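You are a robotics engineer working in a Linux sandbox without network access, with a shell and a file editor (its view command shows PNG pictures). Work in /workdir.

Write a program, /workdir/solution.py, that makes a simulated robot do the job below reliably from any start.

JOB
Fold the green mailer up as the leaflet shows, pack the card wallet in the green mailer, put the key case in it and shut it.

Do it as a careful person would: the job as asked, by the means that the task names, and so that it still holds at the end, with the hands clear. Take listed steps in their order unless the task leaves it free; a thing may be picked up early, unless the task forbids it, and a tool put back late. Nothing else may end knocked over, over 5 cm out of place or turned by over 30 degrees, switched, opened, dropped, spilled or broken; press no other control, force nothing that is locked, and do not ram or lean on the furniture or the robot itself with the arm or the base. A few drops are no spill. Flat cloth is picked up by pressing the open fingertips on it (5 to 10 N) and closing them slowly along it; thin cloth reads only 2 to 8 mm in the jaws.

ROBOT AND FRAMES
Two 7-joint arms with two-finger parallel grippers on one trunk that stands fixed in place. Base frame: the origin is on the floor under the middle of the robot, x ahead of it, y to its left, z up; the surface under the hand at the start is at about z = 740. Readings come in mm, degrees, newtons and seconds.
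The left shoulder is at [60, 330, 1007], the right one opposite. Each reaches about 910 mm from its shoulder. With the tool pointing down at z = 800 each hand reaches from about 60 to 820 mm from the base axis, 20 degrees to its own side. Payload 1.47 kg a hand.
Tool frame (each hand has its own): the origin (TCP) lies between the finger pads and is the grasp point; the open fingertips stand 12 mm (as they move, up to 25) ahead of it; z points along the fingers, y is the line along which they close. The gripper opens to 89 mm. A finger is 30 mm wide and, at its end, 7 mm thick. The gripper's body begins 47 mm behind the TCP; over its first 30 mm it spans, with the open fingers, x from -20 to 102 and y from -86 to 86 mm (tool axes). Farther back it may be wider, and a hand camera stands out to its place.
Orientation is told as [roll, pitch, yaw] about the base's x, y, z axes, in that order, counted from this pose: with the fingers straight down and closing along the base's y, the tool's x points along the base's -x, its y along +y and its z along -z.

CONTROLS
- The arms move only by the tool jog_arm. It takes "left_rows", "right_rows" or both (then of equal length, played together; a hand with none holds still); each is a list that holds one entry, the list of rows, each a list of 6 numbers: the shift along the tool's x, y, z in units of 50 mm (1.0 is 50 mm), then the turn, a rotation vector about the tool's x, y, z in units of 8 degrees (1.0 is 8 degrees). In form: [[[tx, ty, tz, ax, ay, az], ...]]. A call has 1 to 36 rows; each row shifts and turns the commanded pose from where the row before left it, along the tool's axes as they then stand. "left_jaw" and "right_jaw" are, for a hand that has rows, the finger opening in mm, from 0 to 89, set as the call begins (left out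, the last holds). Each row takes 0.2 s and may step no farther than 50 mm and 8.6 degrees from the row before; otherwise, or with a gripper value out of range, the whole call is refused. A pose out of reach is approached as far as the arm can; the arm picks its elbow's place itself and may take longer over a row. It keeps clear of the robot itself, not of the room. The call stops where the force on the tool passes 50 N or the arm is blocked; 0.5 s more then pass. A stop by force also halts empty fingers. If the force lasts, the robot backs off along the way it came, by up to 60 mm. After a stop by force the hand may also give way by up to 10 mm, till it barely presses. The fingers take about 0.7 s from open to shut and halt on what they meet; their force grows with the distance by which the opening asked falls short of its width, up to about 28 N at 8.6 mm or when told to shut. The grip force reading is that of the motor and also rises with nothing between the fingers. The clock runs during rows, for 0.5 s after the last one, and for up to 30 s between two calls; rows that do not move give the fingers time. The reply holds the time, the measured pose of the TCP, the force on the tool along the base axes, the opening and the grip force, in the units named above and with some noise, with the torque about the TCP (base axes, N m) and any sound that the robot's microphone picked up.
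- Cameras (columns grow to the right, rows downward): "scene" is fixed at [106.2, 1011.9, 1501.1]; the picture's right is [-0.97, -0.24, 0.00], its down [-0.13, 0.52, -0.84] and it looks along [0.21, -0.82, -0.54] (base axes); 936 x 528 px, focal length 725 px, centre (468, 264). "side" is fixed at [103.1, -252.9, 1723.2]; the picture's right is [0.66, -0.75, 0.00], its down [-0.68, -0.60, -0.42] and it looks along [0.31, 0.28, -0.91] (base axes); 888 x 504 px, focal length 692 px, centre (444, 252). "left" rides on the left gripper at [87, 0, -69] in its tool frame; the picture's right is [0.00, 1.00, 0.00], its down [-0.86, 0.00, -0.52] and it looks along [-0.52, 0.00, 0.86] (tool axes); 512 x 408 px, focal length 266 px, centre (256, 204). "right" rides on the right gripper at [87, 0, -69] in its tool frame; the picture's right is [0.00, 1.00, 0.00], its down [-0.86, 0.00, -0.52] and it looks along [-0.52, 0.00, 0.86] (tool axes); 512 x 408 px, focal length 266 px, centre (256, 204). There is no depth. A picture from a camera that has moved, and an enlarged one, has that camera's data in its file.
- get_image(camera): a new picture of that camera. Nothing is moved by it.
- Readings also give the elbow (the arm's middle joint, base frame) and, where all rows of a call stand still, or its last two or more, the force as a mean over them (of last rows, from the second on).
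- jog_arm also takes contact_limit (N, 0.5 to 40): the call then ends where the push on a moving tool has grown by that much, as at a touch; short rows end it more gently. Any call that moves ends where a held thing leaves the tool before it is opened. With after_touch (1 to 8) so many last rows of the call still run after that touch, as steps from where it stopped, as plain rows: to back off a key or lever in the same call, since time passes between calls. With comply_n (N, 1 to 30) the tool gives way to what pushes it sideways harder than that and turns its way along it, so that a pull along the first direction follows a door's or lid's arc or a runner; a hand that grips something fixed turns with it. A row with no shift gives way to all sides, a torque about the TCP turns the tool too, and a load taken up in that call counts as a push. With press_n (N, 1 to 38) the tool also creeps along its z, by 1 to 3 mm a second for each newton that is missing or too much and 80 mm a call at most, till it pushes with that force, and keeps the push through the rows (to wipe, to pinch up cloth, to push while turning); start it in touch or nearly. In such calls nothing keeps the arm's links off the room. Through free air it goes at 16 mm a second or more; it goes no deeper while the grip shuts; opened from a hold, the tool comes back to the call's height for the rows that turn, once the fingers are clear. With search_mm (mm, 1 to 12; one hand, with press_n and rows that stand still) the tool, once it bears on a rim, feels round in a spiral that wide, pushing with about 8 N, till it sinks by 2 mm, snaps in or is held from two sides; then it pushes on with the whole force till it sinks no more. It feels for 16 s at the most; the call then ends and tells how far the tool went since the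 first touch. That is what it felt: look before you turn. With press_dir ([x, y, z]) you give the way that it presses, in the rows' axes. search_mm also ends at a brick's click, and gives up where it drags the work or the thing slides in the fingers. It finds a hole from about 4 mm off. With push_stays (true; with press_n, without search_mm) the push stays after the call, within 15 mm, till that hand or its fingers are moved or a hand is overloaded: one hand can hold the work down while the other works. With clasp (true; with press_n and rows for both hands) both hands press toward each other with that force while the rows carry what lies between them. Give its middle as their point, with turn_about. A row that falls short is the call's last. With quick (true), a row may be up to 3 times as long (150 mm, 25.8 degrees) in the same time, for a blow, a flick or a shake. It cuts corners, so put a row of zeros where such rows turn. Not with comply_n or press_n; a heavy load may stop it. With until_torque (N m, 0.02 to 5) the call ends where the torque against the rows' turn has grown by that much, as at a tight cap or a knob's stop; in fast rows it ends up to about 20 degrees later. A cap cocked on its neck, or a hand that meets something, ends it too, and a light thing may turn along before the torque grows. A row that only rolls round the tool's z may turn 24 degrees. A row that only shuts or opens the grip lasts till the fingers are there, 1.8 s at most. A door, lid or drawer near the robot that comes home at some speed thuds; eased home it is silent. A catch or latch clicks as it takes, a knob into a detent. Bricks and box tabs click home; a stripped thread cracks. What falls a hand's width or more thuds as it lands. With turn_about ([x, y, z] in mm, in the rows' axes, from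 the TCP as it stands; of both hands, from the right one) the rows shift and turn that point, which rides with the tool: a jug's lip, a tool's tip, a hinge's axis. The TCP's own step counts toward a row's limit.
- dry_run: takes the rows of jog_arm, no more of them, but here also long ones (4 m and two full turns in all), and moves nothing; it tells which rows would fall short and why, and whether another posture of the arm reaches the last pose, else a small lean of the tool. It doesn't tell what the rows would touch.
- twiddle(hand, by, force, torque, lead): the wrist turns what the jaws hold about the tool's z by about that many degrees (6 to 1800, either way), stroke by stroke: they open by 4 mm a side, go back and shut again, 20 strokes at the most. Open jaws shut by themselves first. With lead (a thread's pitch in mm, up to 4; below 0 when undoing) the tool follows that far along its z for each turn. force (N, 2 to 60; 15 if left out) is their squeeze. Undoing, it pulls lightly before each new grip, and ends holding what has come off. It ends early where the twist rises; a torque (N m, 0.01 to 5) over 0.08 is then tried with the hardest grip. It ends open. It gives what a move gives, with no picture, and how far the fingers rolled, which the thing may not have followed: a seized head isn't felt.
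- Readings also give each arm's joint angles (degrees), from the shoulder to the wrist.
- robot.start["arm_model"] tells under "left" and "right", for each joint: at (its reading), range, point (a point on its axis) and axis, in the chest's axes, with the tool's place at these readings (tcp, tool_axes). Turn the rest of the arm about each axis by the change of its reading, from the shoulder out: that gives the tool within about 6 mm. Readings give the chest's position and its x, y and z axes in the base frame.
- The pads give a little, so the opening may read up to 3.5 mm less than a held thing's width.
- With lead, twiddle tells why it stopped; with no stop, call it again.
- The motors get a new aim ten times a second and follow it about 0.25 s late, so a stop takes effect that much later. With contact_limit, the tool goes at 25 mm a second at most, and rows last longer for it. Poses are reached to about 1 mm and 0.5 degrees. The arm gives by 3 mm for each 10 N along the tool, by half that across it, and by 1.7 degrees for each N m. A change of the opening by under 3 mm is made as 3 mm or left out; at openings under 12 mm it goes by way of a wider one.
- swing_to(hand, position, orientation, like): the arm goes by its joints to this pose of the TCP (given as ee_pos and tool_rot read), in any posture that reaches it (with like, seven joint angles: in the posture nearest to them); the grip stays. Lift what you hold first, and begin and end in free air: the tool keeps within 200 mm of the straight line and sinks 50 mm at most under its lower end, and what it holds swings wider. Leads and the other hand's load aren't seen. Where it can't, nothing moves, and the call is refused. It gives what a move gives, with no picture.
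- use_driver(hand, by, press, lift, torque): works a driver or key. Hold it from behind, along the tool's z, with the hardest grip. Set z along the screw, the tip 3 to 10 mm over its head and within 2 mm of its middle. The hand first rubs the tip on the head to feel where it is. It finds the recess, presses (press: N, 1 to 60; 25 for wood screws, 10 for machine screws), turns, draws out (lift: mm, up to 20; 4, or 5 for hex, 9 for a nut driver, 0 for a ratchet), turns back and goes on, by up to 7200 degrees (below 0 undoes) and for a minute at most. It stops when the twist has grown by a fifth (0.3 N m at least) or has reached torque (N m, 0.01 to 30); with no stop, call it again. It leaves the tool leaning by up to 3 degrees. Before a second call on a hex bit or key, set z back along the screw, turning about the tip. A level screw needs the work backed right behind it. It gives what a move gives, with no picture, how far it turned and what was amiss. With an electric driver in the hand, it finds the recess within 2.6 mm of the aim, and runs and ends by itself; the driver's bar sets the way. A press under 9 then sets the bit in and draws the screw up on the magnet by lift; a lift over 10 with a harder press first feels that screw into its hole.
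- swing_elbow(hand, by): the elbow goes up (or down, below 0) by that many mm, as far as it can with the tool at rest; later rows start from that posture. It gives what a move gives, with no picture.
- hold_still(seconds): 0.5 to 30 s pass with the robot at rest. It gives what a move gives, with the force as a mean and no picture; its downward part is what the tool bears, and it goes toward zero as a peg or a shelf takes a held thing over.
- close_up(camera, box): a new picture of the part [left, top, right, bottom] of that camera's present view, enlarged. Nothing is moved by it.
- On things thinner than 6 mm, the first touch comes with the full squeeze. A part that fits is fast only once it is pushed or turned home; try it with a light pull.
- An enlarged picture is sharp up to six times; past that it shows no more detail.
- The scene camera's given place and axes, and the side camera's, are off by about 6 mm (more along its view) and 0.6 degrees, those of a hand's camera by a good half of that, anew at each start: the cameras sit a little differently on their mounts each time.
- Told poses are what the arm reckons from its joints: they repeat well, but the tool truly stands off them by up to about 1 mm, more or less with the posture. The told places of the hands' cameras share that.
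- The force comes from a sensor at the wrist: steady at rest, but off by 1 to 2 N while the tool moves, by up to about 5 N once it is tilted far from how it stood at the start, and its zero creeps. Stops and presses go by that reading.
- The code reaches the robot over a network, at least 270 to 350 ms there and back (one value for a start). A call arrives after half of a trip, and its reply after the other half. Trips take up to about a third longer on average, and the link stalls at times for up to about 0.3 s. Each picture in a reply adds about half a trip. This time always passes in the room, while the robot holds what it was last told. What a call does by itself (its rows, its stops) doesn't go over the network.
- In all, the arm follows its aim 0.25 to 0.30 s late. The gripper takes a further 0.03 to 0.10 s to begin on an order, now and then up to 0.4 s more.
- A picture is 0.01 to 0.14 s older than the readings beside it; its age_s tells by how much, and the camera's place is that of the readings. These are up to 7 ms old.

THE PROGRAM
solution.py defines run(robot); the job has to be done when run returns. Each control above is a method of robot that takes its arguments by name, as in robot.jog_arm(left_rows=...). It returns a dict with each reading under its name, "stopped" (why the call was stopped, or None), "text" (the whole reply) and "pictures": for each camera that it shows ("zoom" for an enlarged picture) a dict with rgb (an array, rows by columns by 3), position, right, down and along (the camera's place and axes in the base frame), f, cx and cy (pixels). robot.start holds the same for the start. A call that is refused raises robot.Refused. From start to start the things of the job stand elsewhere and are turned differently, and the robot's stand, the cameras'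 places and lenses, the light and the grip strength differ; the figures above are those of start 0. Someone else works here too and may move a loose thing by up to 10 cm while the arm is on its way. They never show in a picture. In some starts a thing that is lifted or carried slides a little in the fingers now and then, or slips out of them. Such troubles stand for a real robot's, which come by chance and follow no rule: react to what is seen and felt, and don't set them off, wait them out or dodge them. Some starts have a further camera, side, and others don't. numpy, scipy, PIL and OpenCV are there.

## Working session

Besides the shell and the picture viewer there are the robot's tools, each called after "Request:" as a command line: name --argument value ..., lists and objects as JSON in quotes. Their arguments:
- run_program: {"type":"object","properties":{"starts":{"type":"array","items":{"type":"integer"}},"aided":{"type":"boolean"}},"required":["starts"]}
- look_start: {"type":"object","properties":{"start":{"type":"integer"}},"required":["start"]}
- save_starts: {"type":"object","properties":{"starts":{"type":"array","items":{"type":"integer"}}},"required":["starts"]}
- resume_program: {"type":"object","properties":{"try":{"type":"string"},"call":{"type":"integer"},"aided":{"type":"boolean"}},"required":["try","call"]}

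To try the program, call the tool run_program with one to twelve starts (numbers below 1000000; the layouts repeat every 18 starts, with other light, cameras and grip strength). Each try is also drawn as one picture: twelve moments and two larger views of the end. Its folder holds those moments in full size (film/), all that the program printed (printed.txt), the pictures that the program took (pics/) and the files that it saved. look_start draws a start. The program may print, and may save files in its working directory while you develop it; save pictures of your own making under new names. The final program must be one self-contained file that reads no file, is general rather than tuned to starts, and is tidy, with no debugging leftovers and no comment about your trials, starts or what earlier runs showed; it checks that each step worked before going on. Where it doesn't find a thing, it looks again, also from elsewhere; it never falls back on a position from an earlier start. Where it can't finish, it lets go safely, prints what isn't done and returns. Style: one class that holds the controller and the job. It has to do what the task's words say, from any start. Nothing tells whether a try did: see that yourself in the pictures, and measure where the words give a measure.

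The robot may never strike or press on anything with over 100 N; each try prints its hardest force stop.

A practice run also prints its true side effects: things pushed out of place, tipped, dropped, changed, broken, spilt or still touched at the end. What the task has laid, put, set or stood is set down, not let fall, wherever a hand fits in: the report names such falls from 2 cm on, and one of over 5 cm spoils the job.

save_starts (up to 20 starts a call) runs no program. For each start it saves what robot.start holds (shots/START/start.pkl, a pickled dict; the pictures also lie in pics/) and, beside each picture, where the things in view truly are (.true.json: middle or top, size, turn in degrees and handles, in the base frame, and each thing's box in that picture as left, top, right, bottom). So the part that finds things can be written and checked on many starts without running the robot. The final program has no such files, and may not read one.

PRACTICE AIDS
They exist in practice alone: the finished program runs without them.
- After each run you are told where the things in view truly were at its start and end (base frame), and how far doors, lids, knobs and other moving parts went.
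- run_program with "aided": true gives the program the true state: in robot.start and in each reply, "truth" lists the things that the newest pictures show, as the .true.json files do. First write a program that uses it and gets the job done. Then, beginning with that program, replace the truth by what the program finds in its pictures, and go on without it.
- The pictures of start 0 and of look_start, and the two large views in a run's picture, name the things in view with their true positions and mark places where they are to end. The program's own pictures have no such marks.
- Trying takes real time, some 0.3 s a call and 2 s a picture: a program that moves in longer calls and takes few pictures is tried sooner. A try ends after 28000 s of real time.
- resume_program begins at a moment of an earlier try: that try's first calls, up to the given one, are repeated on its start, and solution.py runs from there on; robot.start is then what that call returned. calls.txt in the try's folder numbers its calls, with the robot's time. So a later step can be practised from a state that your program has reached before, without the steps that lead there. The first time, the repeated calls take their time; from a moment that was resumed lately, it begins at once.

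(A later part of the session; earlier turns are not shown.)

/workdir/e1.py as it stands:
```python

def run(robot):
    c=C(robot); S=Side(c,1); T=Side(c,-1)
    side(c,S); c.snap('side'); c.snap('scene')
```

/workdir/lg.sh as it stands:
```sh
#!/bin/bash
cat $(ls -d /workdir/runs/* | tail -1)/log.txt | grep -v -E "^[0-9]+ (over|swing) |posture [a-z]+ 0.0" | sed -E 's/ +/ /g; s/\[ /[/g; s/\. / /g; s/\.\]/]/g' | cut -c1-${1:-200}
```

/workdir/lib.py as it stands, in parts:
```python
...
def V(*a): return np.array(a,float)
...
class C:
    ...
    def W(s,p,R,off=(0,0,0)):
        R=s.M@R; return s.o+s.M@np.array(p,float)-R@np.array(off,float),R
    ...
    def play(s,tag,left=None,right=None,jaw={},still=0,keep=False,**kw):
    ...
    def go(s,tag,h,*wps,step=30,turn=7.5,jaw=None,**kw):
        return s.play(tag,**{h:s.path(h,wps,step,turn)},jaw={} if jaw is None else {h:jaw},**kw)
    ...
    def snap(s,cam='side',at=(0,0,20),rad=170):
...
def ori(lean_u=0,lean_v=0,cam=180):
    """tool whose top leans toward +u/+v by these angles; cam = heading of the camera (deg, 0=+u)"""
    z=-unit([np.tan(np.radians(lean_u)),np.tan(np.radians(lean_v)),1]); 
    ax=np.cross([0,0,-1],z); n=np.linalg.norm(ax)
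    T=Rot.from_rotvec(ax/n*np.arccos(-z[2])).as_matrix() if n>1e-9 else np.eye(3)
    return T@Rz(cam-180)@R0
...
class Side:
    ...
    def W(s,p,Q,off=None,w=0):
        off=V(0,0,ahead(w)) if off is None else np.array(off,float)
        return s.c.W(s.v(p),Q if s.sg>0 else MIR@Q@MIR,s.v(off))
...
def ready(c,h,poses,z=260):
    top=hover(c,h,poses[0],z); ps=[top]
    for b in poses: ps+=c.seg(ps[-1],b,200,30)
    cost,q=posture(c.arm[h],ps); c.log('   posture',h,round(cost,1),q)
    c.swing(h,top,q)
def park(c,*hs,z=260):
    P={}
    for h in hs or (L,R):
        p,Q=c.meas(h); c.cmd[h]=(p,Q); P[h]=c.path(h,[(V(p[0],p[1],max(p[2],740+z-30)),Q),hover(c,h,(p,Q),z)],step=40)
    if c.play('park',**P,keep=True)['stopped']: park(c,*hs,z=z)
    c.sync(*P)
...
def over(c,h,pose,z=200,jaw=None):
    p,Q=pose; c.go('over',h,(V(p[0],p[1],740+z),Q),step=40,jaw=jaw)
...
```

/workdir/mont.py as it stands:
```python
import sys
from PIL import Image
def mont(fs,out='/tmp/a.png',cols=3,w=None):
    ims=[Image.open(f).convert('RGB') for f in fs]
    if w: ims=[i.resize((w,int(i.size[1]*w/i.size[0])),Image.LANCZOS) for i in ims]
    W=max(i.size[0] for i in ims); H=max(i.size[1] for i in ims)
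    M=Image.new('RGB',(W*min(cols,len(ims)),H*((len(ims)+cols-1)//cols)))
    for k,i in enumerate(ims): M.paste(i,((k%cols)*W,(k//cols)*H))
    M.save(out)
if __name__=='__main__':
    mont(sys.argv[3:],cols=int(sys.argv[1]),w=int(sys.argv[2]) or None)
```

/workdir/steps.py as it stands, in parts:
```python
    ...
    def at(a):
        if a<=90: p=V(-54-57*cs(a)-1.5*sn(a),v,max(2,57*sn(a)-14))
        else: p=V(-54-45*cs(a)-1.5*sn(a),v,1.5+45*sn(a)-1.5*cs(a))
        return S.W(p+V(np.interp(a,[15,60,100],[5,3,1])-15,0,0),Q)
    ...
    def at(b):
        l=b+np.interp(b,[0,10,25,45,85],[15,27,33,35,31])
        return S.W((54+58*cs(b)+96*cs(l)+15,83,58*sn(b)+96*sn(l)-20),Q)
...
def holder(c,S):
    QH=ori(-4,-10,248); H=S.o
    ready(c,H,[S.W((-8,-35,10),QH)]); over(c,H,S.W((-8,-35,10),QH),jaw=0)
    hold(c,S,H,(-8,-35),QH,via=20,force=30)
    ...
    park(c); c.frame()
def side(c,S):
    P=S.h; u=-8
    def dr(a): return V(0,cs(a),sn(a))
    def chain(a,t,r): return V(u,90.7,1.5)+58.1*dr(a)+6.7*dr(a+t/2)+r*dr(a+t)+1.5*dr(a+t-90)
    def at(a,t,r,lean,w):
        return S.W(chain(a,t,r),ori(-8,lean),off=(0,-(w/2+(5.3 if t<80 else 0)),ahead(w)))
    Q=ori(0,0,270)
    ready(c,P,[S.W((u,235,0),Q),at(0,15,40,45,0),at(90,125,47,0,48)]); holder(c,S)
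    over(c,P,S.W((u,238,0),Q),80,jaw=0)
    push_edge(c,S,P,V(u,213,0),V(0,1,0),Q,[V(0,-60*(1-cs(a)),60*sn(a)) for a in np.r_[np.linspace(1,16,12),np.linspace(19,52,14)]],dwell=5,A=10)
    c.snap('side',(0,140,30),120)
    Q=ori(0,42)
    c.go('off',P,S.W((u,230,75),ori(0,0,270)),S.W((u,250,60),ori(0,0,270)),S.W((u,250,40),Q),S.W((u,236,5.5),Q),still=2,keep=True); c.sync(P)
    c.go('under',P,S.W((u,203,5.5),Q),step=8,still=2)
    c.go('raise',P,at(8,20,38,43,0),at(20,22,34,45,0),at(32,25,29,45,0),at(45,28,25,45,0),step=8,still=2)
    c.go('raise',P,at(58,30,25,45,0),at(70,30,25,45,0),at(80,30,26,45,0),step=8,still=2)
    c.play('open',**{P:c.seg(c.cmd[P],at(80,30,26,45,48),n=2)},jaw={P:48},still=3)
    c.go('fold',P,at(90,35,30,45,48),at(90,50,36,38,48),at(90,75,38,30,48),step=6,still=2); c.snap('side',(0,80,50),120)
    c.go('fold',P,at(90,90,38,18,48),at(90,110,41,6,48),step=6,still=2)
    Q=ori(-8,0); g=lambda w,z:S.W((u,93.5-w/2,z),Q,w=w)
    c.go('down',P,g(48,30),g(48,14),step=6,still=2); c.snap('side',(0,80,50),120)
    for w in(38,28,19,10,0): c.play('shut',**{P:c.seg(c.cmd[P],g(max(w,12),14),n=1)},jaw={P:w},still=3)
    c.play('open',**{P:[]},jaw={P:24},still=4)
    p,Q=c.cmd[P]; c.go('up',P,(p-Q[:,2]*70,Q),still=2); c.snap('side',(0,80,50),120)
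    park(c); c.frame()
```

```bash
cd /workdir && ./lg.sh 230; python3 mont.py 2 700 $(ls $(ls -d runs/* | tail -1)/pics/*zoom*.png | tail -6)
```

```text
 posture left 79.7 [-36.3 -26.6 40 130.6 17.7 71.2 -94.2]
4 hold t=378 | r [-8.5 -38 30 ] F[-0.2 -0.1 0.5] w0 || rfe92 F79 rbe90 B73 lfe91 lbe89 L-22 rw1
5 press t=381 | r [-8.6 -37.8 29.1] F[-3 -3.5 32.6] w0 || rfe92 F79 rbe90 B73 lfe91 lbe89 L-22 rw1
7 low t=384 | l [-7.9 231.4 24.6] F[-1.6 1.9 4.6] w0 || rfe92 F79 rbe90 B73 lfe91 lbe89 L-22
8 lean t=387 | l [-8.1 226.2 24.6] F[-0.1 7.9 3.5] w0 || rfe92 F79 rbe90 B73 lfe91 lbe89 L-22
9 lift t=395 | l [-8.5 197.8 71.7] F[-1.4 5.2 4.8] w0 || li50 rfe92 F79 rbe90 B73 lt12 lfe91 lbe89 L-22
10 snap side li51 rfe92 F79 rbe90 B73 lt12 ro0 lo-0 rt-0 lfe91 lbe89 L-22
11 off t=402 | l [-7.6 244.2 23.2] F[0.3 1 -1.6] w0 || rfe92 F79 li26 rbe90 B73 lfe91 lbe89 L-22
12 under t=404 | l [-8.2 220 23.7] F[-0.2 1.1 -1.4] w0 || li26 rfe92 F79 rbe90 lt1 B73 lo1 lfe91 lbe89 L-22
13 raise t=407 | l [-10.6 165.1 85.7] F[1 3.1 -0.6] w0 || li51 rfe92 lt11 F79 rbe90 B73 lo32 lfe91 lbe89 lw1
14 raise t=410 | l [-10.9 114.2 104.2] F[-0.3 1.9 0.2] w0 || li50 lt10 rfe92 F79 rbe90 lo69 lfe91 B73 lbe89 lw1
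15 open t=412 | l [-9.5 129.9 86.2] F[0.4 2 -0.3] w48 || lt7 li40 rfe92 F79 lo75 rbe90 lfe91 B73 lbe89 lw1
16 fold t=415 | l [-10.2 88.2 82.1] F[-0.5 2.6 1.1] w48 || lt16 li59 lo94 rfe92 lfe109 F78 lbe103 rbe90 B73 lw1
17 snap side lt16 li59 lo94 rfe92 lfe109 F78 lbe103 rbe90 B73 ro0 lw1 rt-0
18 fold t=418 | l [-11.7 73 71.6] F[-0.8 -0 1.1] w48 || lt16 li95 lo92 lfe101 rfe92 F78 lbe97 rbe90 B73 lw1
19 down t=420 | l [-12.4 69.9 36.4] F[-0 -1.7 0.2] w49 || li121 lo89 lfe90 lt12 lbe89 rfe92 F78 rbe90 B73 lw1
20 snap side li121 lo89 lfe90 lt12 lbe89 rfe92 F78 rbe90 B73 ro0 rt-0 lw1
21 shut t=423 | l [-12.3 73.6 36.7] F[0.9 -8.5 -0.3] w41 || li124 lo90 lfe90 lt18 lbe90 rfe92 F78 rbe90 B74 lw1 box[0 2 -0.5]0
22 shut t=425 | l [-12.5 77.7 37.1] F[1.1 -9.5 -0.4] w37 || li122 lo90 lfe90 lt26 lbe89 rfe92 F78 rbe90 B74 lw1 box[0.1 4 -0.5]0
23 shut t=427 | l [-12.2 84.5 37.4] F[0.9 -8.3 -0.4] w27 || li120 lo90 lfe90 lt40 lbe90 rfe92 F78 rbe90 B74 lw1 box[0.1 6 -0.5]0
24 shut t=429 | l [-12.2 87.6 37.6] F[0.2 -5.1 -0.4] w21 || li119 lo90 lfe90 lt46 lbe90 rfe92 F79 rbe90 B75 lw1 box[0.1 6 -0.5]0
25 shut t=431 | l [-12.3 88.4 37.7] F[-1.1 -1.7 -0.8] w20 || li118 lo90 lfe90 lt49 lbe90 rfe92 F79 rbe90 B76 lw1 box[0.1 6 0.5]0
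26 open t=433 | l [-12 85.2 42.3] F[-1.4 -3.5 0.2] w27 || li120 lo90 lt38 lfe90 lbe90 rfe92 F79 rbe90 B77 lw1 box[0.1 6 -0.5]0
27 up t=434 | l [-21 88.8 103.8] F[-0.3 -0.6 -0.1] w24 STOP stopped in row 3 (left hand): the held thing left the tool; the commanded p || li77 rfe92 lt25 F79 rbe90 lfe90 B77 lo62 lbe89 lw1 box[0.1 6 -0.5]-1
28 snap side li77 rfe92 F79 lt25 rbe90 lfe90 B77 lo61 ro0 lbe89 rt-0 lw1
29 park t=438 | l [-20.3 103.9 258.5] F[0.1 -0.6 -0.4] w24 | r [-13.6 -162 241.4] F[-0.3 0 0.3] w0 || rw1 li71 lw1 lt24 T1 L-22 rfe92 lfe90 rbe90 lbe89 lo51 box[-1.9 3 -0.5]-1
30 snap side rw1 li71 lw1 lt24 T1 L-22 rfe92 lfe90 rbe90 lbe89 lo51 rt-0
31 snap scene rw1 li71 lw1 lt24 T1 L-22 rfe92 lfe90 rbe90 lbe89 lo51 rt-0
```

View /tmp/a.png

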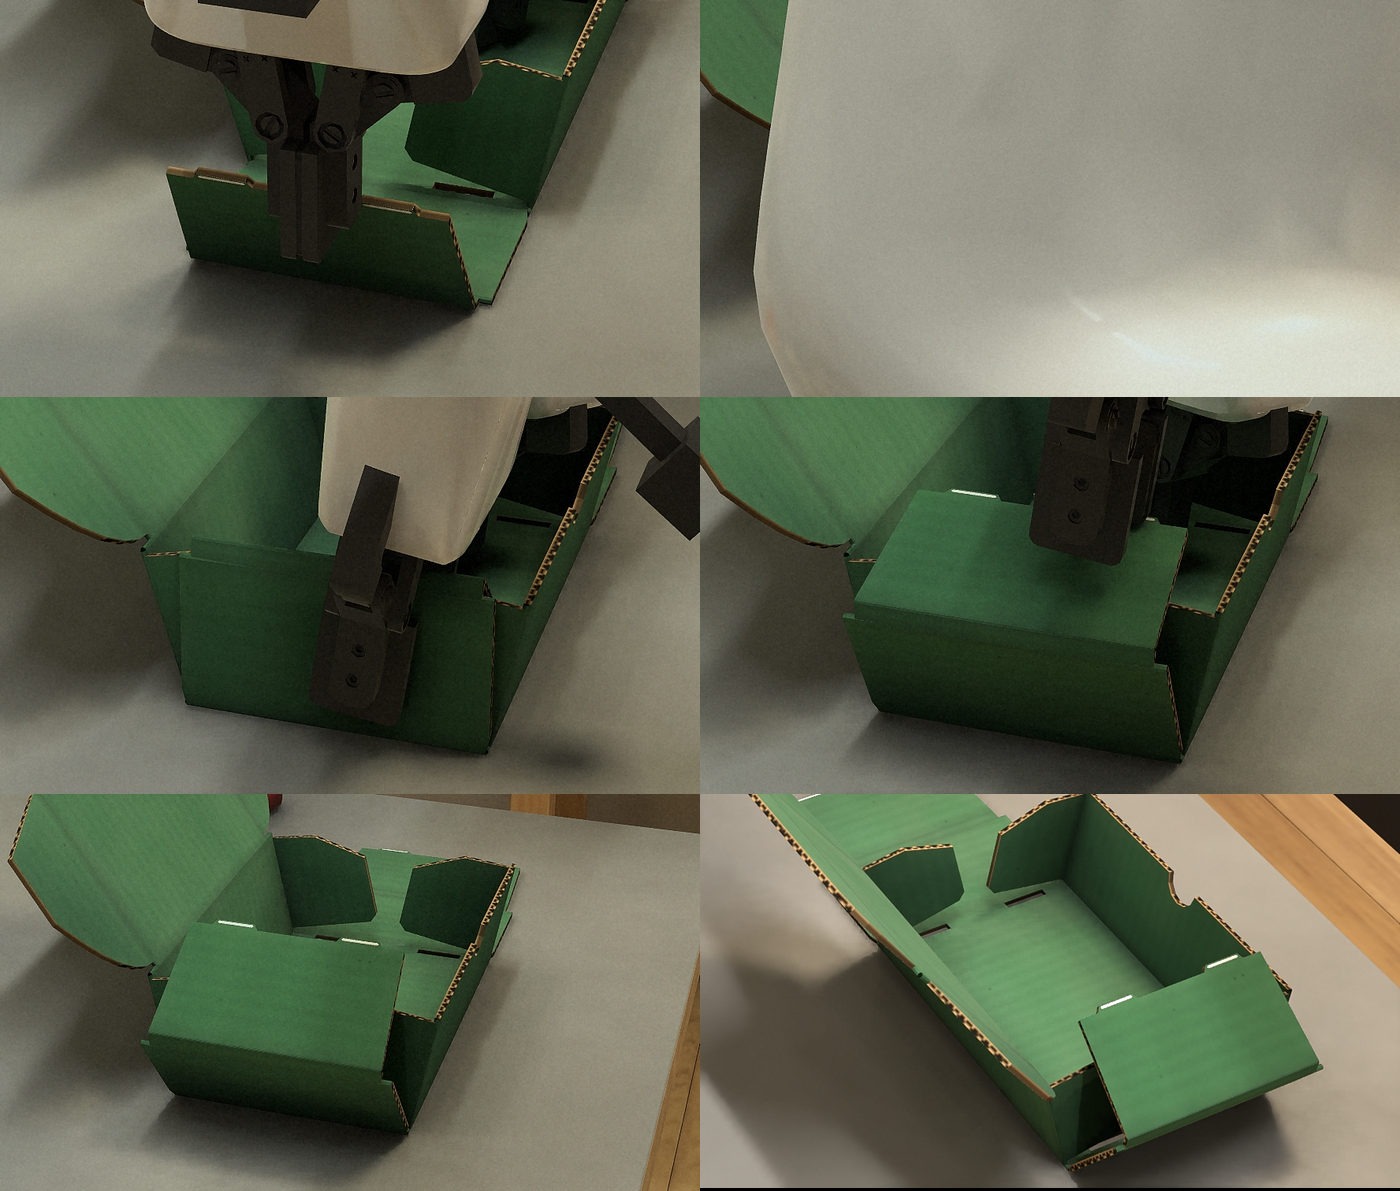

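```bash
cd /workdir && python3 - <<'E'
s=open('steps.py').read()
b=s.index('def side(')
new='''def square(c,S):
    P=S.h
    Q=ori(0,20,182); f=lambda u,z,v=55:S.W((u-15,v,z),Q)
    Q2=ori(0,45,182); g=lambda u,z,v=105:S.W((u+15,v,z),Q2)
    ready(c,P,[f(-85,40),g(150,110),g(50,125)]); holder(c,S)
    over(c,P,f(-85,40),jaw=0); c.go('down',P,f(-85,40))
    c.go('front',P,f(-51,40),step=6,still=4,keep=True)
    c.go('back',P,f(-70,40),f(-75,110),S.W((-30,180,130),Q2),g(150,100,170),g(150,100),step=25,still=2)
    c.go('lid',P,g(100,112),g(70,120),step=8,still=2); c.go('lid',P,g(47,120),step=6,still=4); c.snap('side',(30,60,80),150)
    c.go('back',P,g(90,120),g(100,130,170),step=15,still=2)
'''
s=s[:b]+new+s[b:]
s=s.replace("ready(c,P,[S.W((u,235,0),Q),at(0,15,40,45,0),at(90,125,47,0,48)]); holder(c,S)","ready(c,P,[S.W((u,235,0),Q),at(0,15,40,45,0),at(90,125,47,0,48)])")
s=s.replace("    c.snap('side',(0,140,30),120)\n","").replace("step=6,still=2); c.snap('side',(0,80,50),120)","step=6,still=2)")
s=s.replace("    c.play('open',**{P:[]},jaw={P:24},still=4)","    c.snap('side',(0,80,50),100); c.play('open',**{P:[]},jaw={P:24},still=4)")
open('steps.py','w').write(s)
open('e1.py','w').write('''
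def run(robot):
    c=C(robot); S=Side(c,1); T=Side(c,-1); c.q=True
    square(c,S); side(c,S); c.snap('side'); c.snap('scene')
''')
E
cat lib.py steps.py e1.py > solution.py
```

```text
(no output)
```

Request:
resume_program --try "030_start13" --call 109 --aided true

```text
start 13: the program ran to its end; ended at 463 s after 38 calls; force stops 0; side effects: none; picture: runs/032_start13/film.png
truly, at the start (base frame, mm): green mailer middle [447.0, 29.0, 741.0], turned -90.0 degrees; card wallet middle [654.0, 285.0, 748.0], turned 105.0 degrees; green mailer inside top [451.0, 29.0, 743.0], turned -90.0 degrees; key case middle [582.0, -198.0, 748.0], turned -7.0 degrees; thread reel middle [610.0, 415.0, 764.0], turned -90.0 degrees; green mailer right inner wall middle [449.0, -155.0, 741.0], turned to 0.0 degrees (shut 90.0, open 0.0); leather jaw cover middle [515.0, 425.0, 751.0], turned -102.0 degrees; green mailer right back ear middle [530.0, -81.0, 741.0], turned to 0.0 degrees (shut 90.0, open 0.0); green mailer right wall top middle [449.0, -123.0, 741.0], turned to 0.0 degrees (shut 90.0, open 0.0); green mailer right lid wing middle [613.0, -70.0, 741.0], turned to 0.0 degrees (shut 90.0, open 0.0); thread reel middle [610.0, 490.0, 764.0], turned -90.0 degrees; green mailer right outer wall middle [448.0, -91.0, 741.0], turned to -0.0 degrees (shut 90.0, open 0.0); leather jaw cover middle [515.0, 490.0, 751.0], turned -82.0 degrees; pin knob middle [430.0, 428.0, 749.0], turned 90.0 degrees; green mailer left inner wall middle [446.0, 213.0, 741.0], turned to 0.0 degrees (shut 90.0, open 0.0); pin knob middle [430.0, 490.0, 749.0], turned 90.0 degrees
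truly, at the end (base frame, mm): green mailer middle [439.0, 26.0, 741.0], turned -89.0 degrees; card wallet middle [654.0, 285.0, 748.0], turned 105.0 degrees; green mailer inside top [443.0, 26.0, 743.0], turned -89.0 degrees; key case middle [582.0, -198.0, 748.0], turned -7.0 degrees; green mailer right lid wing middle [518.0, -73.0, 850.0], turned to 1.4 degrees (shut 90.0, open 0.0); green mailer tuck flap middle [538.0, 28.0, 924.0], turned to 1.0 degrees (shut 90.0, open 0.0); green mailer left lid wing middle [514.0, 128.0, 850.0], turned to 1.4 degrees (shut 90.0, open 0.0); green mailer left inner wall middle [437.0, 127.0, 806.0], turned to 65.4 degrees (shut 90.0, open 0.0); green mailer lid middle [516.0, 28.0, 849.0], turned to -8.6 degrees (shut 90.0, open 0.0); green mailer left wall top middle [436.0, 153.0, 790.0], turned to 38.4 degrees (shut 90.0, open 0.0); green mailer right front ear middle [409.0, -61.0, 770.0], turned to 91.8 degrees (shut 90.0, open 0.0); green mailer right back ear middle [475.0, -61.0, 772.0], turned to 89.6 degrees (shut 90.0, open 0.0); green mailer left front ear middle [405.0, 113.0, 770.0], turned to 89.4 degrees (shut 90.0, open 0.0); green mailer left back ear middle [472.0, 115.0, 772.0], turned to 87.9 degrees (shut 90.0, open 0.0); green mailer left outer wall middle [437.0, 135.0, 764.0], turned to 51.4 degrees (shut 90.0, open 0.0); green mailer right wall top middle [442.0, -126.0, 742.0], turned to -0.2 degrees (shut 90.0, open 0.0)
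truly, parts that move: green mailer right inner wall turns from 90 (shut) to 0 (open) degrees: 0 at the start, 0 to 0.2 on the way, 0.2 at the end; green mailer right back ear turns from 90 (shut) to 0 (open) degrees: 0 at the start, 0 to 89.6 on the way, 89.6 at the end; green mailer right wall top turns from 90 (shut) to 0 (open) degrees: 0 at the start, -0.2 to 0 on the way, -0.2 at the end; green mailer right lid wing turns from 90 (shut) to 0 (open) degrees: 0 at the start, 0 to 1.4 on the way, 1.4 at the end; green mailer right outer wall turns from 90 (shut) to 0 (open) degrees: -0 at the start, -0 to -0 on the way, 0 at the end; green mailer left inner wall turns from 90 (shut) to 0 (open) degrees: 0 at the start, 0 to 110.8 on the way, 65.4 at the end; green mailer left lid wing turns from 90 (shut) to 0 (open) degrees: 1.3 at the start, 1.3 to 6.5 on the way, 1.4 at the end; green mailer left front ear turns from 90 (shut) to 0 (open) degrees: 91.2 at the start, 89.4 to 91.2 on the way, 89.4 at the end
```

```bash
cd /workdir && ./lg.sh 230; python3 mont.py 2 700 $(ls $(ls -d runs/* | tail -1)/pics/*zoom*.png | tail -4)
```

```text
 posture left 31.3 [-28.5 -47.2 40 142.4 49 80.8 174.4]
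4 hold t=373 | r [-9 -38.8 29.6] F[-0.3 -0.8 3.3] w0 q30,19,10,133,7,19,143 || rfe92 F79 rbe90 B73 lfe91 lbe89 L-22 rw1
5 press t=376 | r [-9.4 -39 29.2] F[-3.6 -2.7 32.8] w0 q30,19,9,134,7,17,143 || rfe92 F79 rbe90 B73 lfe91 lbe89 L-22 rw1
7 down t=379 | l [-102.5 62.8 63.2] F[-0.3 0.3 -0.4] w0 q-43,-26,82,153,73,43,162 || rfe92 F79 rbe90 lfe91 B73 lbe89 L-22 rw1
8 front t=382 | l [-68.1 63.1 62.9] F[-1.7 0.4 -1.2] w0 q-58,-23,92,148,70,42,161 || rfe92 lfe91 F92 rbe90 B73 lbe89 L-22 rw1
9 back t=387 | l [163.6 121.7 116.6] F[0.2 0.9 -1.5] w0 q-31,33,41,110,35,45,162 || rfe92 F87 lw1 rbe90 B73 lfe91 T1 lbe89 L-22 rw1
10 lid t=390 | l [84.2 121.2 136.8] F[0.8 1.2 -1.8] w0 q-39,17,47,127,48,47,154 || lw4 rfe92 F87 rbe90 B92 L-16 rw1 lbe89 lfe91 T1
11 lid t=393 | l [61.2 121.4 137.3] F[1.6 1.6 -1.6] w0 q-40,12,48,131,52,48,151 || lw6 rfe92 F87 rbe90 B92 L2 rw1 lbe89 lfe91 T1
12 snap side lw6 rfe92 F87 rbe90 B92 ro0 L2 rt-0 rw1 lbe89 lfe91 T1
13 back t=396 | l [114.7 186.6 146.7] F[-0 1.2 -1.4] w0 q-42,20,42,120,40,54,154 || rfe92 F87 rbe90 B82 lw2 L-8 lfe91 rw1 lbe89
 posture left 79.7 [-36.3 -26.6 40 130.6 17.7 71.2 -94.2]
16 low t=406 | l [-7.8 232 24.4] F[-1.5 3.6 6.7] w0 q-38,11,46,148,-18,26,-65 || rfe92 F87 rbe90 B82 L-8 lfe91 rw1
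17 lean t=409 | l [-7.8 226.1 24.4] F[-1.1 7.1 6.8] w0 q-37,11,46,148,-19,26,-63 || rfe92 F87 rbe90 B82 L-8 lfe91 rw1
18 lift t=417 | l [-8.6 198.1 70.2] F[-0.4 3.9 3 ] w0 q-38,0,54,146,-1,34,-72 || li49 rfe92 F87 rbe90 B82 lt13 lfe91 L-8 lbe89
19 off t=423 | l [-8.2 248.7 23.8] F[-0 0.9 -1.7] w0 q-101,89,75,141,-64,56,-152 || rfe92 F87 rbe90 li22 B82 L-8 lfe91 rw1
20 under t=425 | l [-8.3 219.2 23.9] F[-0.2 1.3 -1.7] w0 q-98,90,74,142,-67,53,-148 || li24 rfe92 F87 rbe90 lt2 B82 lo2 L-8 lfe91 rw1
21 raise t=429 | l [-10.4 166 85.7] F[0.6 3.2 -0.8] w0 q-96,89,80,149,-71,45,-138 || li45 rfe92 lt11 F87 rbe90 B82 lo34 lfe91 lbe89 lw2
22 raise t=432 | l [-10.7 114 104.6] F[-0.6 2 -0.1] w0 q-87,88,82,149,-75,42,-127 || li42 lt10 rfe92 F87 rbe90 lo73 B82 lfe91 lw2 lbe89
23 open t=434 | l [-10.2 130.2 86.4] F[0 2 -0.6] w48 q-89,88,79,149,-75,42,-131 || lt6 li33 rfe92 F87 rbe90 lo78 lfe91 B82 lbe89 lw2
24 fold t=436 | l [-10 87.8 83.1] F[-0.5 2.6 0.7] w48 q-73,77,86,146,-83,46,-110 || lt23 li54 rfe92 lo90 lfe91 F87 rbe90 lbe91 B82 lw2
25 fold t=439 | l [-11.9 72.9 72.1] F[-0.6 0.2 1.3] w48 q-55,63,90,138,-79,62,-96 || lt49 li62 lo90 lfe91 rfe92 F87 lbe90 rbe90 B82 lw2
26 down t=441 | l [-12.2 70.2 37.2] F[-0.1 -1.6 0.2] w48 q-47,61,83,135,-82,64,-92 || li68 lo90 lfe91 lt73 lbe90 rfe92 F87 rbe90 B82 lw2
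27 shut t=443 | l [-11.9 74.9 38.6] F[-0.1 -1.6 -0.5] w38 q-48,60,83,136,-82,64,-92 || li85 lo88 lfe91 lt66 lbe89 rfe92 F87 rbe90 B82 lw2
28 shut t=445 | l [-12.2 79.5 39.1] F[0.4 -1.9 -0.4] w28 q-48,60,84,136,-81,64,-93 || li90 lo88 lfe90 lt70 lbe89 rfe92 F87 rbe90 B82 lw2
29 shut t=447 | l [-11.7 84.6 39.4] F[-0.4 -1.7 -0.6] w20 q-50,60,84,137,-81,64,-94 || li100 lo89 lfe89 lt70 lbe89 rfe92 F87 rbe90 B82 lw2
30 shut t=448 | l [-11.6 87.7 38.8] F[1.1 -2.6 -0.3] w9 q-50,60,84,137,-81,64,-94 || li111 lo90 lfe90 lt69 lbe90 rfe92 F87 rbe90 B82 lw2
31 shut t=455 | l [-11.7 87.7 38.8] F[1.3 -2.6 -0.4] w9 q-50,60,84,137,-82,64,-94 || li111 lo90 lfe90 lt69 lbe90 rfe92 F87 rbe90 B82 lw2
32 snap side li111 lo90 lfe90 lt69 lbe90 rfe92 F87 rbe90 B82 ro0 lw2 rt-0
33 open t=457 | l [-11.9 87.6 39.2] F[0.3 -1.3 -0.1] w24 q-50,60,84,137,-82,64,-94 || li105 lo89 lfe89 lt65 lbe89 rfe92 F87 rbe90 B82 lw2
34 up t=459 | l [-22.4 88.2 108.3] F[-0.5 -0.1 -0.2] w24 q-57,58,97,138,-71,70,-97 || li65 rfe92 F87 rbe90 lt38 B82 lfe89 lo52 lbe88 lw2
35 snap side li65 rfe92 F87 rbe90 lt38 B82 lfe89 ro0 lo52 lbe88 lw2 rt-0
36 park t=462 | l [-21.2 103 259.7] F[-0.2 -0.5 -0.7] w24 q-63,56,119,127,-55,87,-106 | r [-13.9 -159.9 242.4] F[-0.7 -0.4 0.3] w0 q23,-16,1,133,10,55,130 || rw1 T1 lw1 li65 L-9 lt38 rfe92 rbe90 lfe89 lbe88 lo51
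37 snap side rw1 T1 lw1 li65 L-9 lt38 rfe92 rbe90 lfe89 lbe88 lo51 rt-0
38 snap scene rw1 T1 lw1 li65 L-9 lt38 rfe92 rbe90 lfe89 lbe88 lo51 rt-0
```

View /tmp/a.png

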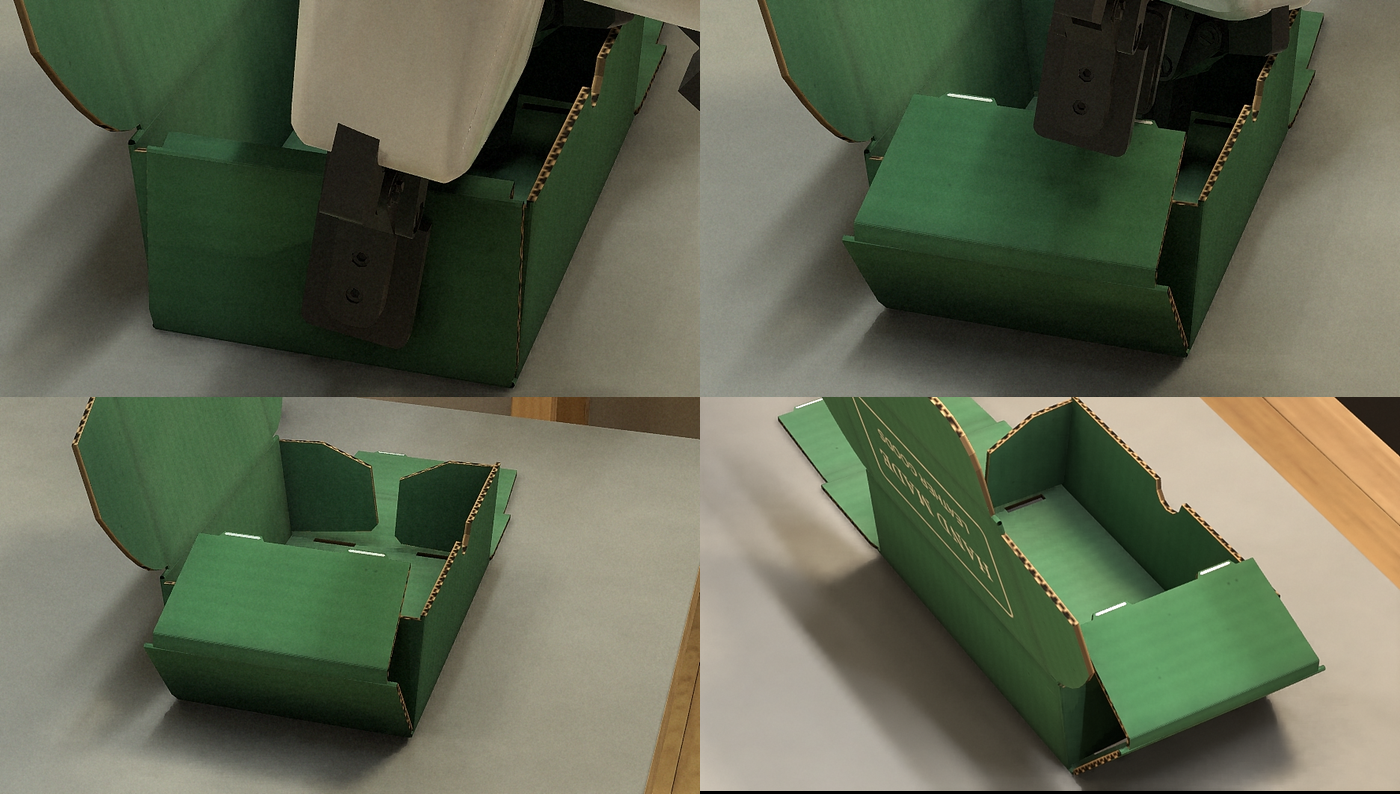

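```bash
cd /workdir && cat > e1.py <<'E'

def run(robot):
    c=C(robot); S=Side(c,1); T=Side(c,-1); P=L
    p,Q=c.cmd[P]
    for dz in(3,6,9,12):
        c.go('down',P,(p-V(0,0,dz),Q),still=3,keep=True)
    c.snap('side',(0,80,50),80); c.snap('left')
    c.play('open',**{P:[]},jaw={P:24},still=4); c.snap('scene',(0,60,30),90)
    c.play('open',**{P:[]},jaw={P:44},still=4)
E
cat lib.py steps.py e1.py > solution.py
```

```text
(no output)
```

Request:
resume_program --try "032_start13" --call 140 --aided true

```text
start 13: the program ran to its end; ended at 467 s after 9 calls; force stops 0; side effects: mailer is still touched; mailer left inner is still touched; picture: runs/033_start13/film.png
truly, at the start (base frame, mm): green mailer middle [447.0, 29.0, 741.0], turned -90.0 degrees; card wallet middle [654.0, 285.0, 748.0], turned 105.0 degrees; green mailer inside top [451.0, 29.0, 743.0], turned -90.0 degrees; key case middle [582.0, -198.0, 748.0], turned -7.0 degrees; thread reel middle [610.0, 415.0, 764.0], turned -90.0 degrees; green mailer right inner wall middle [449.0, -155.0, 741.0], turned to 0.0 degrees (shut 90.0, open 0.0); leather jaw cover middle [515.0, 425.0, 751.0], turned -102.0 degrees; green mailer right back ear middle [530.0, -81.0, 741.0], turned to 0.0 degrees (shut 90.0, open 0.0); green mailer right wall top middle [449.0, -123.0, 741.0], turned to 0.0 degrees (shut 90.0, open 0.0); green mailer right lid wing middle [613.0, -70.0, 741.0], turned to 0.0 degrees (shut 90.0, open 0.0); thread reel middle [610.0, 490.0, 764.0], turned -90.0 degrees; green mailer right outer wall middle [448.0, -91.0, 741.0], turned to -0.0 degrees (shut 90.0, open 0.0); leather jaw cover middle [515.0, 490.0, 751.0], turned -82.0 degrees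; pin knob middle [430.0, 428.0, 749.0], turned 90.0 degrees; green mailer left inner wall middle [446.0, 213.0, 741.0], turned to 0.0 degrees (shut 90.0, open 0.0); pin knob middle [430.0, 490.0, 749.0], turned 90.0 degrees
truly, at the end (base frame, mm): green mailer middle [441.0, 27.0, 741.0], turned -89.0 degrees; card wallet middle [654.0, 285.0, 748.0], turned 105.0 degrees; key case middle [582.0, -198.0, 748.0], turned -7.0 degrees; green mailer left outer wall middle [439.0, 119.0, 771.0], turned to 88.6 degrees (shut 90.0, open 0.0); green mailer left inner wall middle [439.0, 103.0, 776.0], turned to 99.3 degrees (shut 90.0, open 0.0); green mailer left front ear middle [407.0, 114.0, 770.0], turned to 89.4 degrees (shut 90.0, open 0.0); green mailer left wall top middle [439.0, 116.0, 801.0], turned to 60.4 degrees (shut 90.0, open 0.0); green mailer left back ear middle [473.0, 116.0, 772.0], turned to 89.2 degrees (shut 90.0, open 0.0); green mailer right front ear middle [411.0, -60.0, 770.0], turned to 91.8 degrees (shut 90.0, open 0.0); green mailer front wall middle [385.0, 26.0, 770.0], turned to 87.0 degrees (shut 90.0, open 0.0); green mailer right back ear middle [477.0, -60.0, 772.0], turned to 89.6 degrees (shut 90.0, open 0.0); green mailer back wall middle [499.0, 28.0, 770.0], turned to 82.3 degrees (shut 90.0, open 0.0); green mailer right outer wall middle [443.0, -93.0, 742.0], turned to 0.0 degrees (shut 90.0, open 0.0); green mailer left lid wing middle [515.0, 129.0, 850.0], turned to 1.4 degrees (shut 90.0, open 0.0); green mailer lid middle [517.0, 29.0, 849.0], turned to -8.5 degrees (shut 90.0, open 0.0); green mailer right lid wing middle [519.0, -72.0, 850.0], turned to 1.4 degrees (shut 90.0, open 0.0)
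truly, parts that move: green mailer right inner wall turns from 90 (shut) to 0 (open) degrees: 0 at the start, 0 to 0.2 on the way, 0.2 at the end; green mailer right back ear turns from 90 (shut) to 0 (open) degrees: 0 at the start, 0 to 89.6 on the way, 89.6 at the end; green mailer right wall top turns from 90 (shut) to 0 (open) degrees: 0 at the start, -0.2 to 0 on the way, -0.2 at the end; green mailer right lid wing turns from 90 (shut) to 0 (open) degrees: 0 at the start, 0 to 1.4 on the way, 1.4 at the end; green mailer right outer wall turns from 90 (shut) to 0 (open) degrees: -0 at the start, -0 to -0 on the way, 0 at the end; green mailer left inner wall turns from 90 (shut) to 0 (open) degrees: 0 at the start, 0 to 110.8 on the way, 99.3 at the end; green mailer left lid wing turns from 90 (shut) to 0 (open) degrees: 1.3 at the start, 1.3 to 6.5 on the way, 1.4 at the end; green mailer left front ear turns from 90 (shut) to 0 (open) degrees: 91.2 at the start, 89.4 to 91.2 on the way, 89.4 at the end
```

```bash
cd /workdir && ./lg.sh 230; D=$(ls -d runs/* | tail -1); python3 mont.py 2 700 $(ls $D/pics/*.png | tail -3)
```

```text
1 down t=456 | l [-12.5 87.6 38.6] F[-1 0.9 6.1] w9 || li111 lo90 lfe90 lt69 lbe90 rfe92 F87 rbe90 B82 lw2
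2 down t=458 | l [-12.6 87.6 38 ] F[-2.3 2.7 11.2] w9 || li111 lo90 lfe90 lt70 lbe90 rfe92 F87 rbe90 B82 lw2
3 down t=460 | l [-12.6 87.5 38 ] F[-3.7 4.9 17.6] w9 || li111 lo90 lfe90 lt70 lbe90 rfe92 F87 rbe90 B82 lw2
4 down t=461 | l [-12.6 87.4 37.9] F[-5.2 7.4 24.7] w9 || li111 lo90 lfe90 lt70 lbe90 rfe92 F87 rbe90 B82 lw2
5 snap side li111 lo90 lfe90 lt70 lbe90 rfe92 F87 rbe90 B82 ro0 lw2 rt-0
6 snap left li111 lo90 lfe90 lt70 lbe90 rfe92 F87 rbe90 B82 ro0 lw2 rt-0
7 open t=465 | l [-12.9 87.4 38.4] F[0.2 -1.2 0 ] w24 || li106 lo89 lfe89 lt65 lbe89 rfe92 F87 rbe90 B82 lw2
8 snap scene li106 lo89 lfe89 lt65 lbe89 rfe92 F87 rbe90 B82 ro0 lw2 rt-0
9 open t=467 | l [-12.4 87.6 37.8] F[-0.4 -1.4 -0.5] w44 || lo89 li99 lfe89 lt60 lbe89 rfe92 F87 rbe90 B82 lw1
```

View /tmp/a.png

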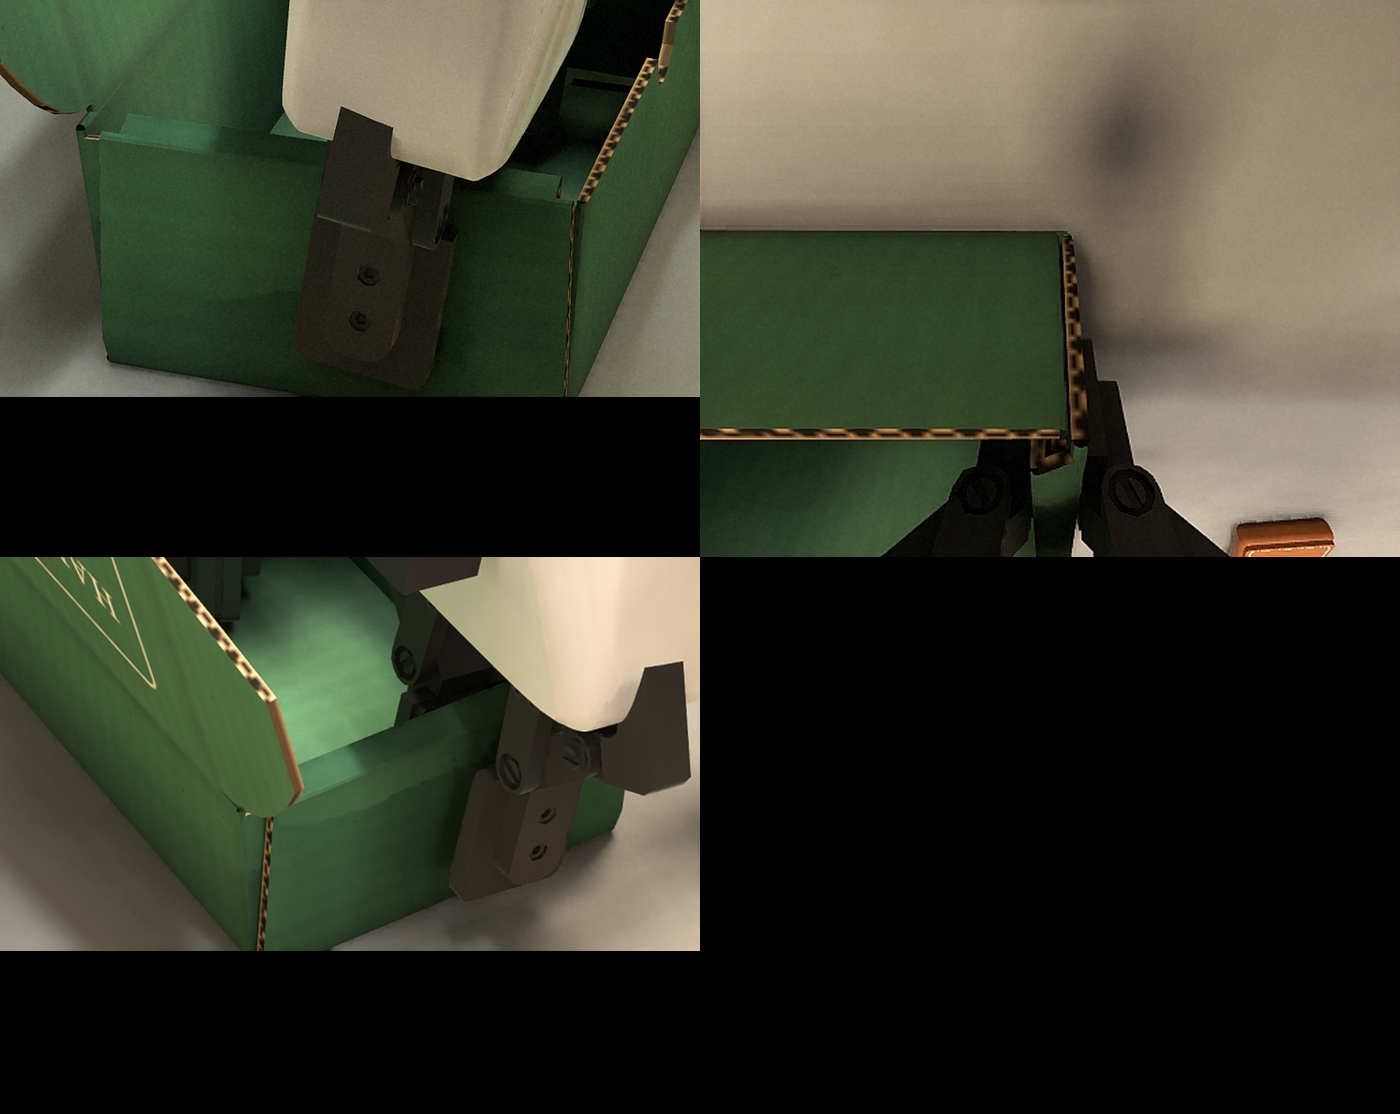

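```bash
cd /workdir && cat > e1.py <<'E'

def run(robot):
    c=C(robot); S=Side(c,1); T=Side(c,-1); P=L
    c.play('open',**{P:[]},jaw={P:28},still=4)
    park(c,R)
    Q2=ori(0,45,182); g=lambda u,z,v=105:T.W((u+15,v,z),Q2)
    ready(c,R,[g(120,110),g(50,125)])
    over(c,R,g(120,110,170)); c.go('dn',R,g(120,110,170),g(120,115)); c.go('lid',R,g(56,120),step=6,still=4)
    c.play('open',**{P:[]},jaw={P:44},still=4)
    for w in(30,20,10,0): c.play('shut',**{P:[]},jaw={P:w},still=4)
    c.snap('left')
    c.play('open',**{P:[]},jaw={P:24},still=4)
    c.play('open',**{P:[]},jaw={P:44},still=4)
E
cat lib.py steps.py e1.py > solution.py
```

```text
(no output)
```

Request:
resume_program --try "032_start13" --call 140 --aided true

```text
start 13: the program ran to its end; ended at 482 s after 14 calls; force stops 0; side effects: mailer right dust is still touched; mailer left inner is still touched; picture: runs/034_start13/film.png
truly, at the start (base frame, mm): green mailer middle [447.0, 29.0, 741.0], turned -90.0 degrees; card wallet middle [654.0, 285.0, 748.0], turned 105.0 degrees; green mailer inside top [451.0, 29.0, 743.0], turned -90.0 degrees; key case middle [582.0, -198.0, 748.0], turned -7.0 degrees; thread reel middle [610.0, 415.0, 764.0], turned -90.0 degrees; green mailer right inner wall middle [449.0, -155.0, 741.0], turned to 0.0 degrees (shut 90.0, open 0.0); leather jaw cover middle [515.0, 425.0, 751.0], turned -102.0 degrees; green mailer right back ear middle [530.0, -81.0, 741.0], turned to 0.0 degrees (shut 90.0, open 0.0); green mailer right wall top middle [449.0, -123.0, 741.0], turned to 0.0 degrees (shut 90.0, open 0.0); green mailer right lid wing middle [613.0, -70.0, 741.0], turned to 0.0 degrees (shut 90.0, open 0.0);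 thread reel middle [610.0, 490.0, 764.0], turned -90.0 degrees; green mailer right outer wall middle [448.0, -91.0, 741.0], turned to -0.0 degrees (shut 90.0, open 0.0); leather jaw cover middle [515.0, 490.0, 751.0], turned -82.0 degrees; pin knob middle [430.0, 428.0, 749.0], turned 90.0 degrees; green mailer left inner wall middle [446.0, 213.0, 741.0], turned to 0.0 degrees (shut 90.0, open 0.0); pin knob middle [430.0, 490.0, 749.0], turned 90.0 degrees
truly, at the end (base frame, mm): green mailer middle [437.0, 35.0, 741.0], turned -92.0 degrees; card wallet middle [654.0, 285.0, 748.0], turned 105.0 degrees; green mailer inside top [441.0, 35.0, 743.0], turned -92.0 degrees; key case middle [582.0, -198.0, 748.0], turned -7.0 degrees; green mailer left inner wall middle [440.0, 108.0, 779.0], turned to 96.3 degrees (shut 90.0, open 0.0); green mailer left outer wall middle [440.0, 127.0, 771.0], turned to 87.4 degrees (shut 90.0, open 0.0); green mailer left front ear middle [408.0, 124.0, 770.0], turned to 89.2 degrees (shut 90.0, open 0.0); green mailer left wall top middle [440.0, 125.0, 802.0], turned to 55.1 degrees (shut 90.0, open 0.0); green mailer right lid wing middle [495.0, -68.0, 852.0], turned to 1.5 degrees (shut 90.0, open 0.0); green mailer left back ear middle [471.0, 121.0, 770.0], turned to 89.3 degrees (shut 90.0, open 0.0); green mailer front wall middle [381.0, 37.0, 770.0], turned to 86.9 degrees (shut 90.0, open 0.0); green mailer back wall middle [491.0, 33.0, 771.0], turned to 89.1 degrees (shut 90.0, open 0.0); green mailer left lid wing middle [503.0, 133.0, 852.0], turned to 1.4 degrees (shut 90.0, open 0.0); green mailer right back ear middle [464.0, -54.0, 770.0], turned to 89.4 degrees (shut 90.0, open 0.0); green mailer lid middle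 [500.0, 32.0, 851.0], turned to -8.1 degrees (shut 90.0, open 0.0); green mailer tuck flap middle [511.0, 32.0, 928.0], turned to 1.0 degrees (shut 90.0, open 0.0)
truly, parts that move: green mailer right inner wall turns from 90 (shut) to 0 (open) degrees: 0 at the start, 0 to 0 on the way, 0 at the end; green mailer right back ear turns from 90 (shut) to 0 (open) degrees: 0 at the start, 0 to 89.6 on the way, 89.4 at the end; green mailer right wall top turns from 90 (shut) to 0 (open) degrees: 0 at the start, 0 to 0 on the way, 0 at the end; green mailer right lid wing turns from 90 (shut) to 0 (open) degrees: 0 at the start, 0 to 3.3 on the way, 1.5 at the end; green mailer right outer wall turns from 90 (shut) to 0 (open) degrees: -0 at the start, -0 to -0 on the way, 0 at the end; green mailer left inner wall turns from 90 (shut) to 0 (open) degrees: 0 at the start, 0 to 117.1 on the way, 96.3 at the end; green mailer left outer wall turns from 90 (shut) to 0 (open) degrees: 90 at the start, 87.2 to 90.3 on the way, 87.4 at the end; green mailer left front ear turns from 90 (shut) to 0 (open) degrees: 89.5 at the start, 89.2 to 89.8 on the way, 89.2 at the end
```

```bash
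cd /workdir && ./lg.sh 230
```

```text
1 open t=457 | l [-12.7 87.6 39.1] F[0.3 -1.4 -0.1] w28 || lo89 li104 lfe89 lt64 lbe89 rfe92 F87 rbe90 B82 lw2 L-8 rw1
2 park t=460 | r [-15.2 -159.2 242.4] F[-0.3 -0.5 0.4] w0 || li100 lo89 lfe89 lt59 lbe89 F87 B82 lw1 L-9 rfe92 rw1 rbe90 T1 box[-1.8 9 0.5]-1
5 dn t=465 | r [134.7 -122.1 131.5] F[-1.2 0.1 1.3] w0 || li100 lo89 lfe89 lt59 lbe89 rw1 F87 B82 lw1 L-9 T1 rbe90 rfe92 box[-1.8 9 0.5]-1
6 lid t=468 | r [71.3 -121.8 136.8] F[-0.7 -0 1.2] w0 || li101 lo88 lfe89 lt59 rw2 lbe89 F87 B89 lw1 rbe90 L-9 T1 box[-5.9 7.1 0.5]-3
7 open t=470 | l [-12.4 87.9 38.7] F[-0.2 -0.8 -0 ] w44 || li94 lo87 lfe89 lt57 rw2 lbe89 F87 B89 lw1 rbe90 L-9 T1 box[-5.8 9.1 -0.5]-4
8 shut t=472 | l [-12.5 88.2 38.7] F[-0.5 -0.4 -0.4] w28 || li102 lo88 lfe89 lt58 rw2 lbe89 F87 B89 lw1 rbe90 L-9 T1 box[-5.9 7.1 0.5]-4
9 shut t=474 | l [-12.6 88.2 38.6] F[-0.6 -0.3 -0.5] w18 || li110 lo90 lfe89 lt60 rw2 lbe90 F87 lw1 B89 rbe90 L-9 T1 box[-4.9 3.1 0.5]-4
10 shut t=476 | l [-12.6 88.2 38.7] F[-0.8 -0.3 -0.4] w11 || li117 lo90 lfe90 lt63 rw2 lbe90 F87 lw1 B89 rbe90 L-8 T1 box[-4 0.1 0.5]-3
11 shut t=478 | l [-13.4 87.7 38.9] F[-1.1 -0.6 -0.4] w9 || li117 lo90 lfe90 lt63 rw3 lbe90 F87 lw1 B89 rbe90 L-4 T1
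12 snap left li117 lo90 lfe90 lt63 rw3 lbe90 F87 lw1 B89 rbe90 L-4 T1 ro0
13 open t=480 | l [-12.6 88.2 39.1] F[-0.6 -0.4 -0.4] w25 || li105 lo89 lfe90 lt59 rw2 lbe89 F87 B89 lw1 rbe89 L-7 T1 box[-3.9 6.1 -0.5]-3
14 open t=482 | l [-12.6 88.1 39.3] F[-0.3 -0.6 -0.1] w44 || li96 lo87 lfe89 lt55 rw2 lbe89 F87 B89 lw1 rbe89 L-8 T1 box[-3.9 8.1 -0.5]-3
```

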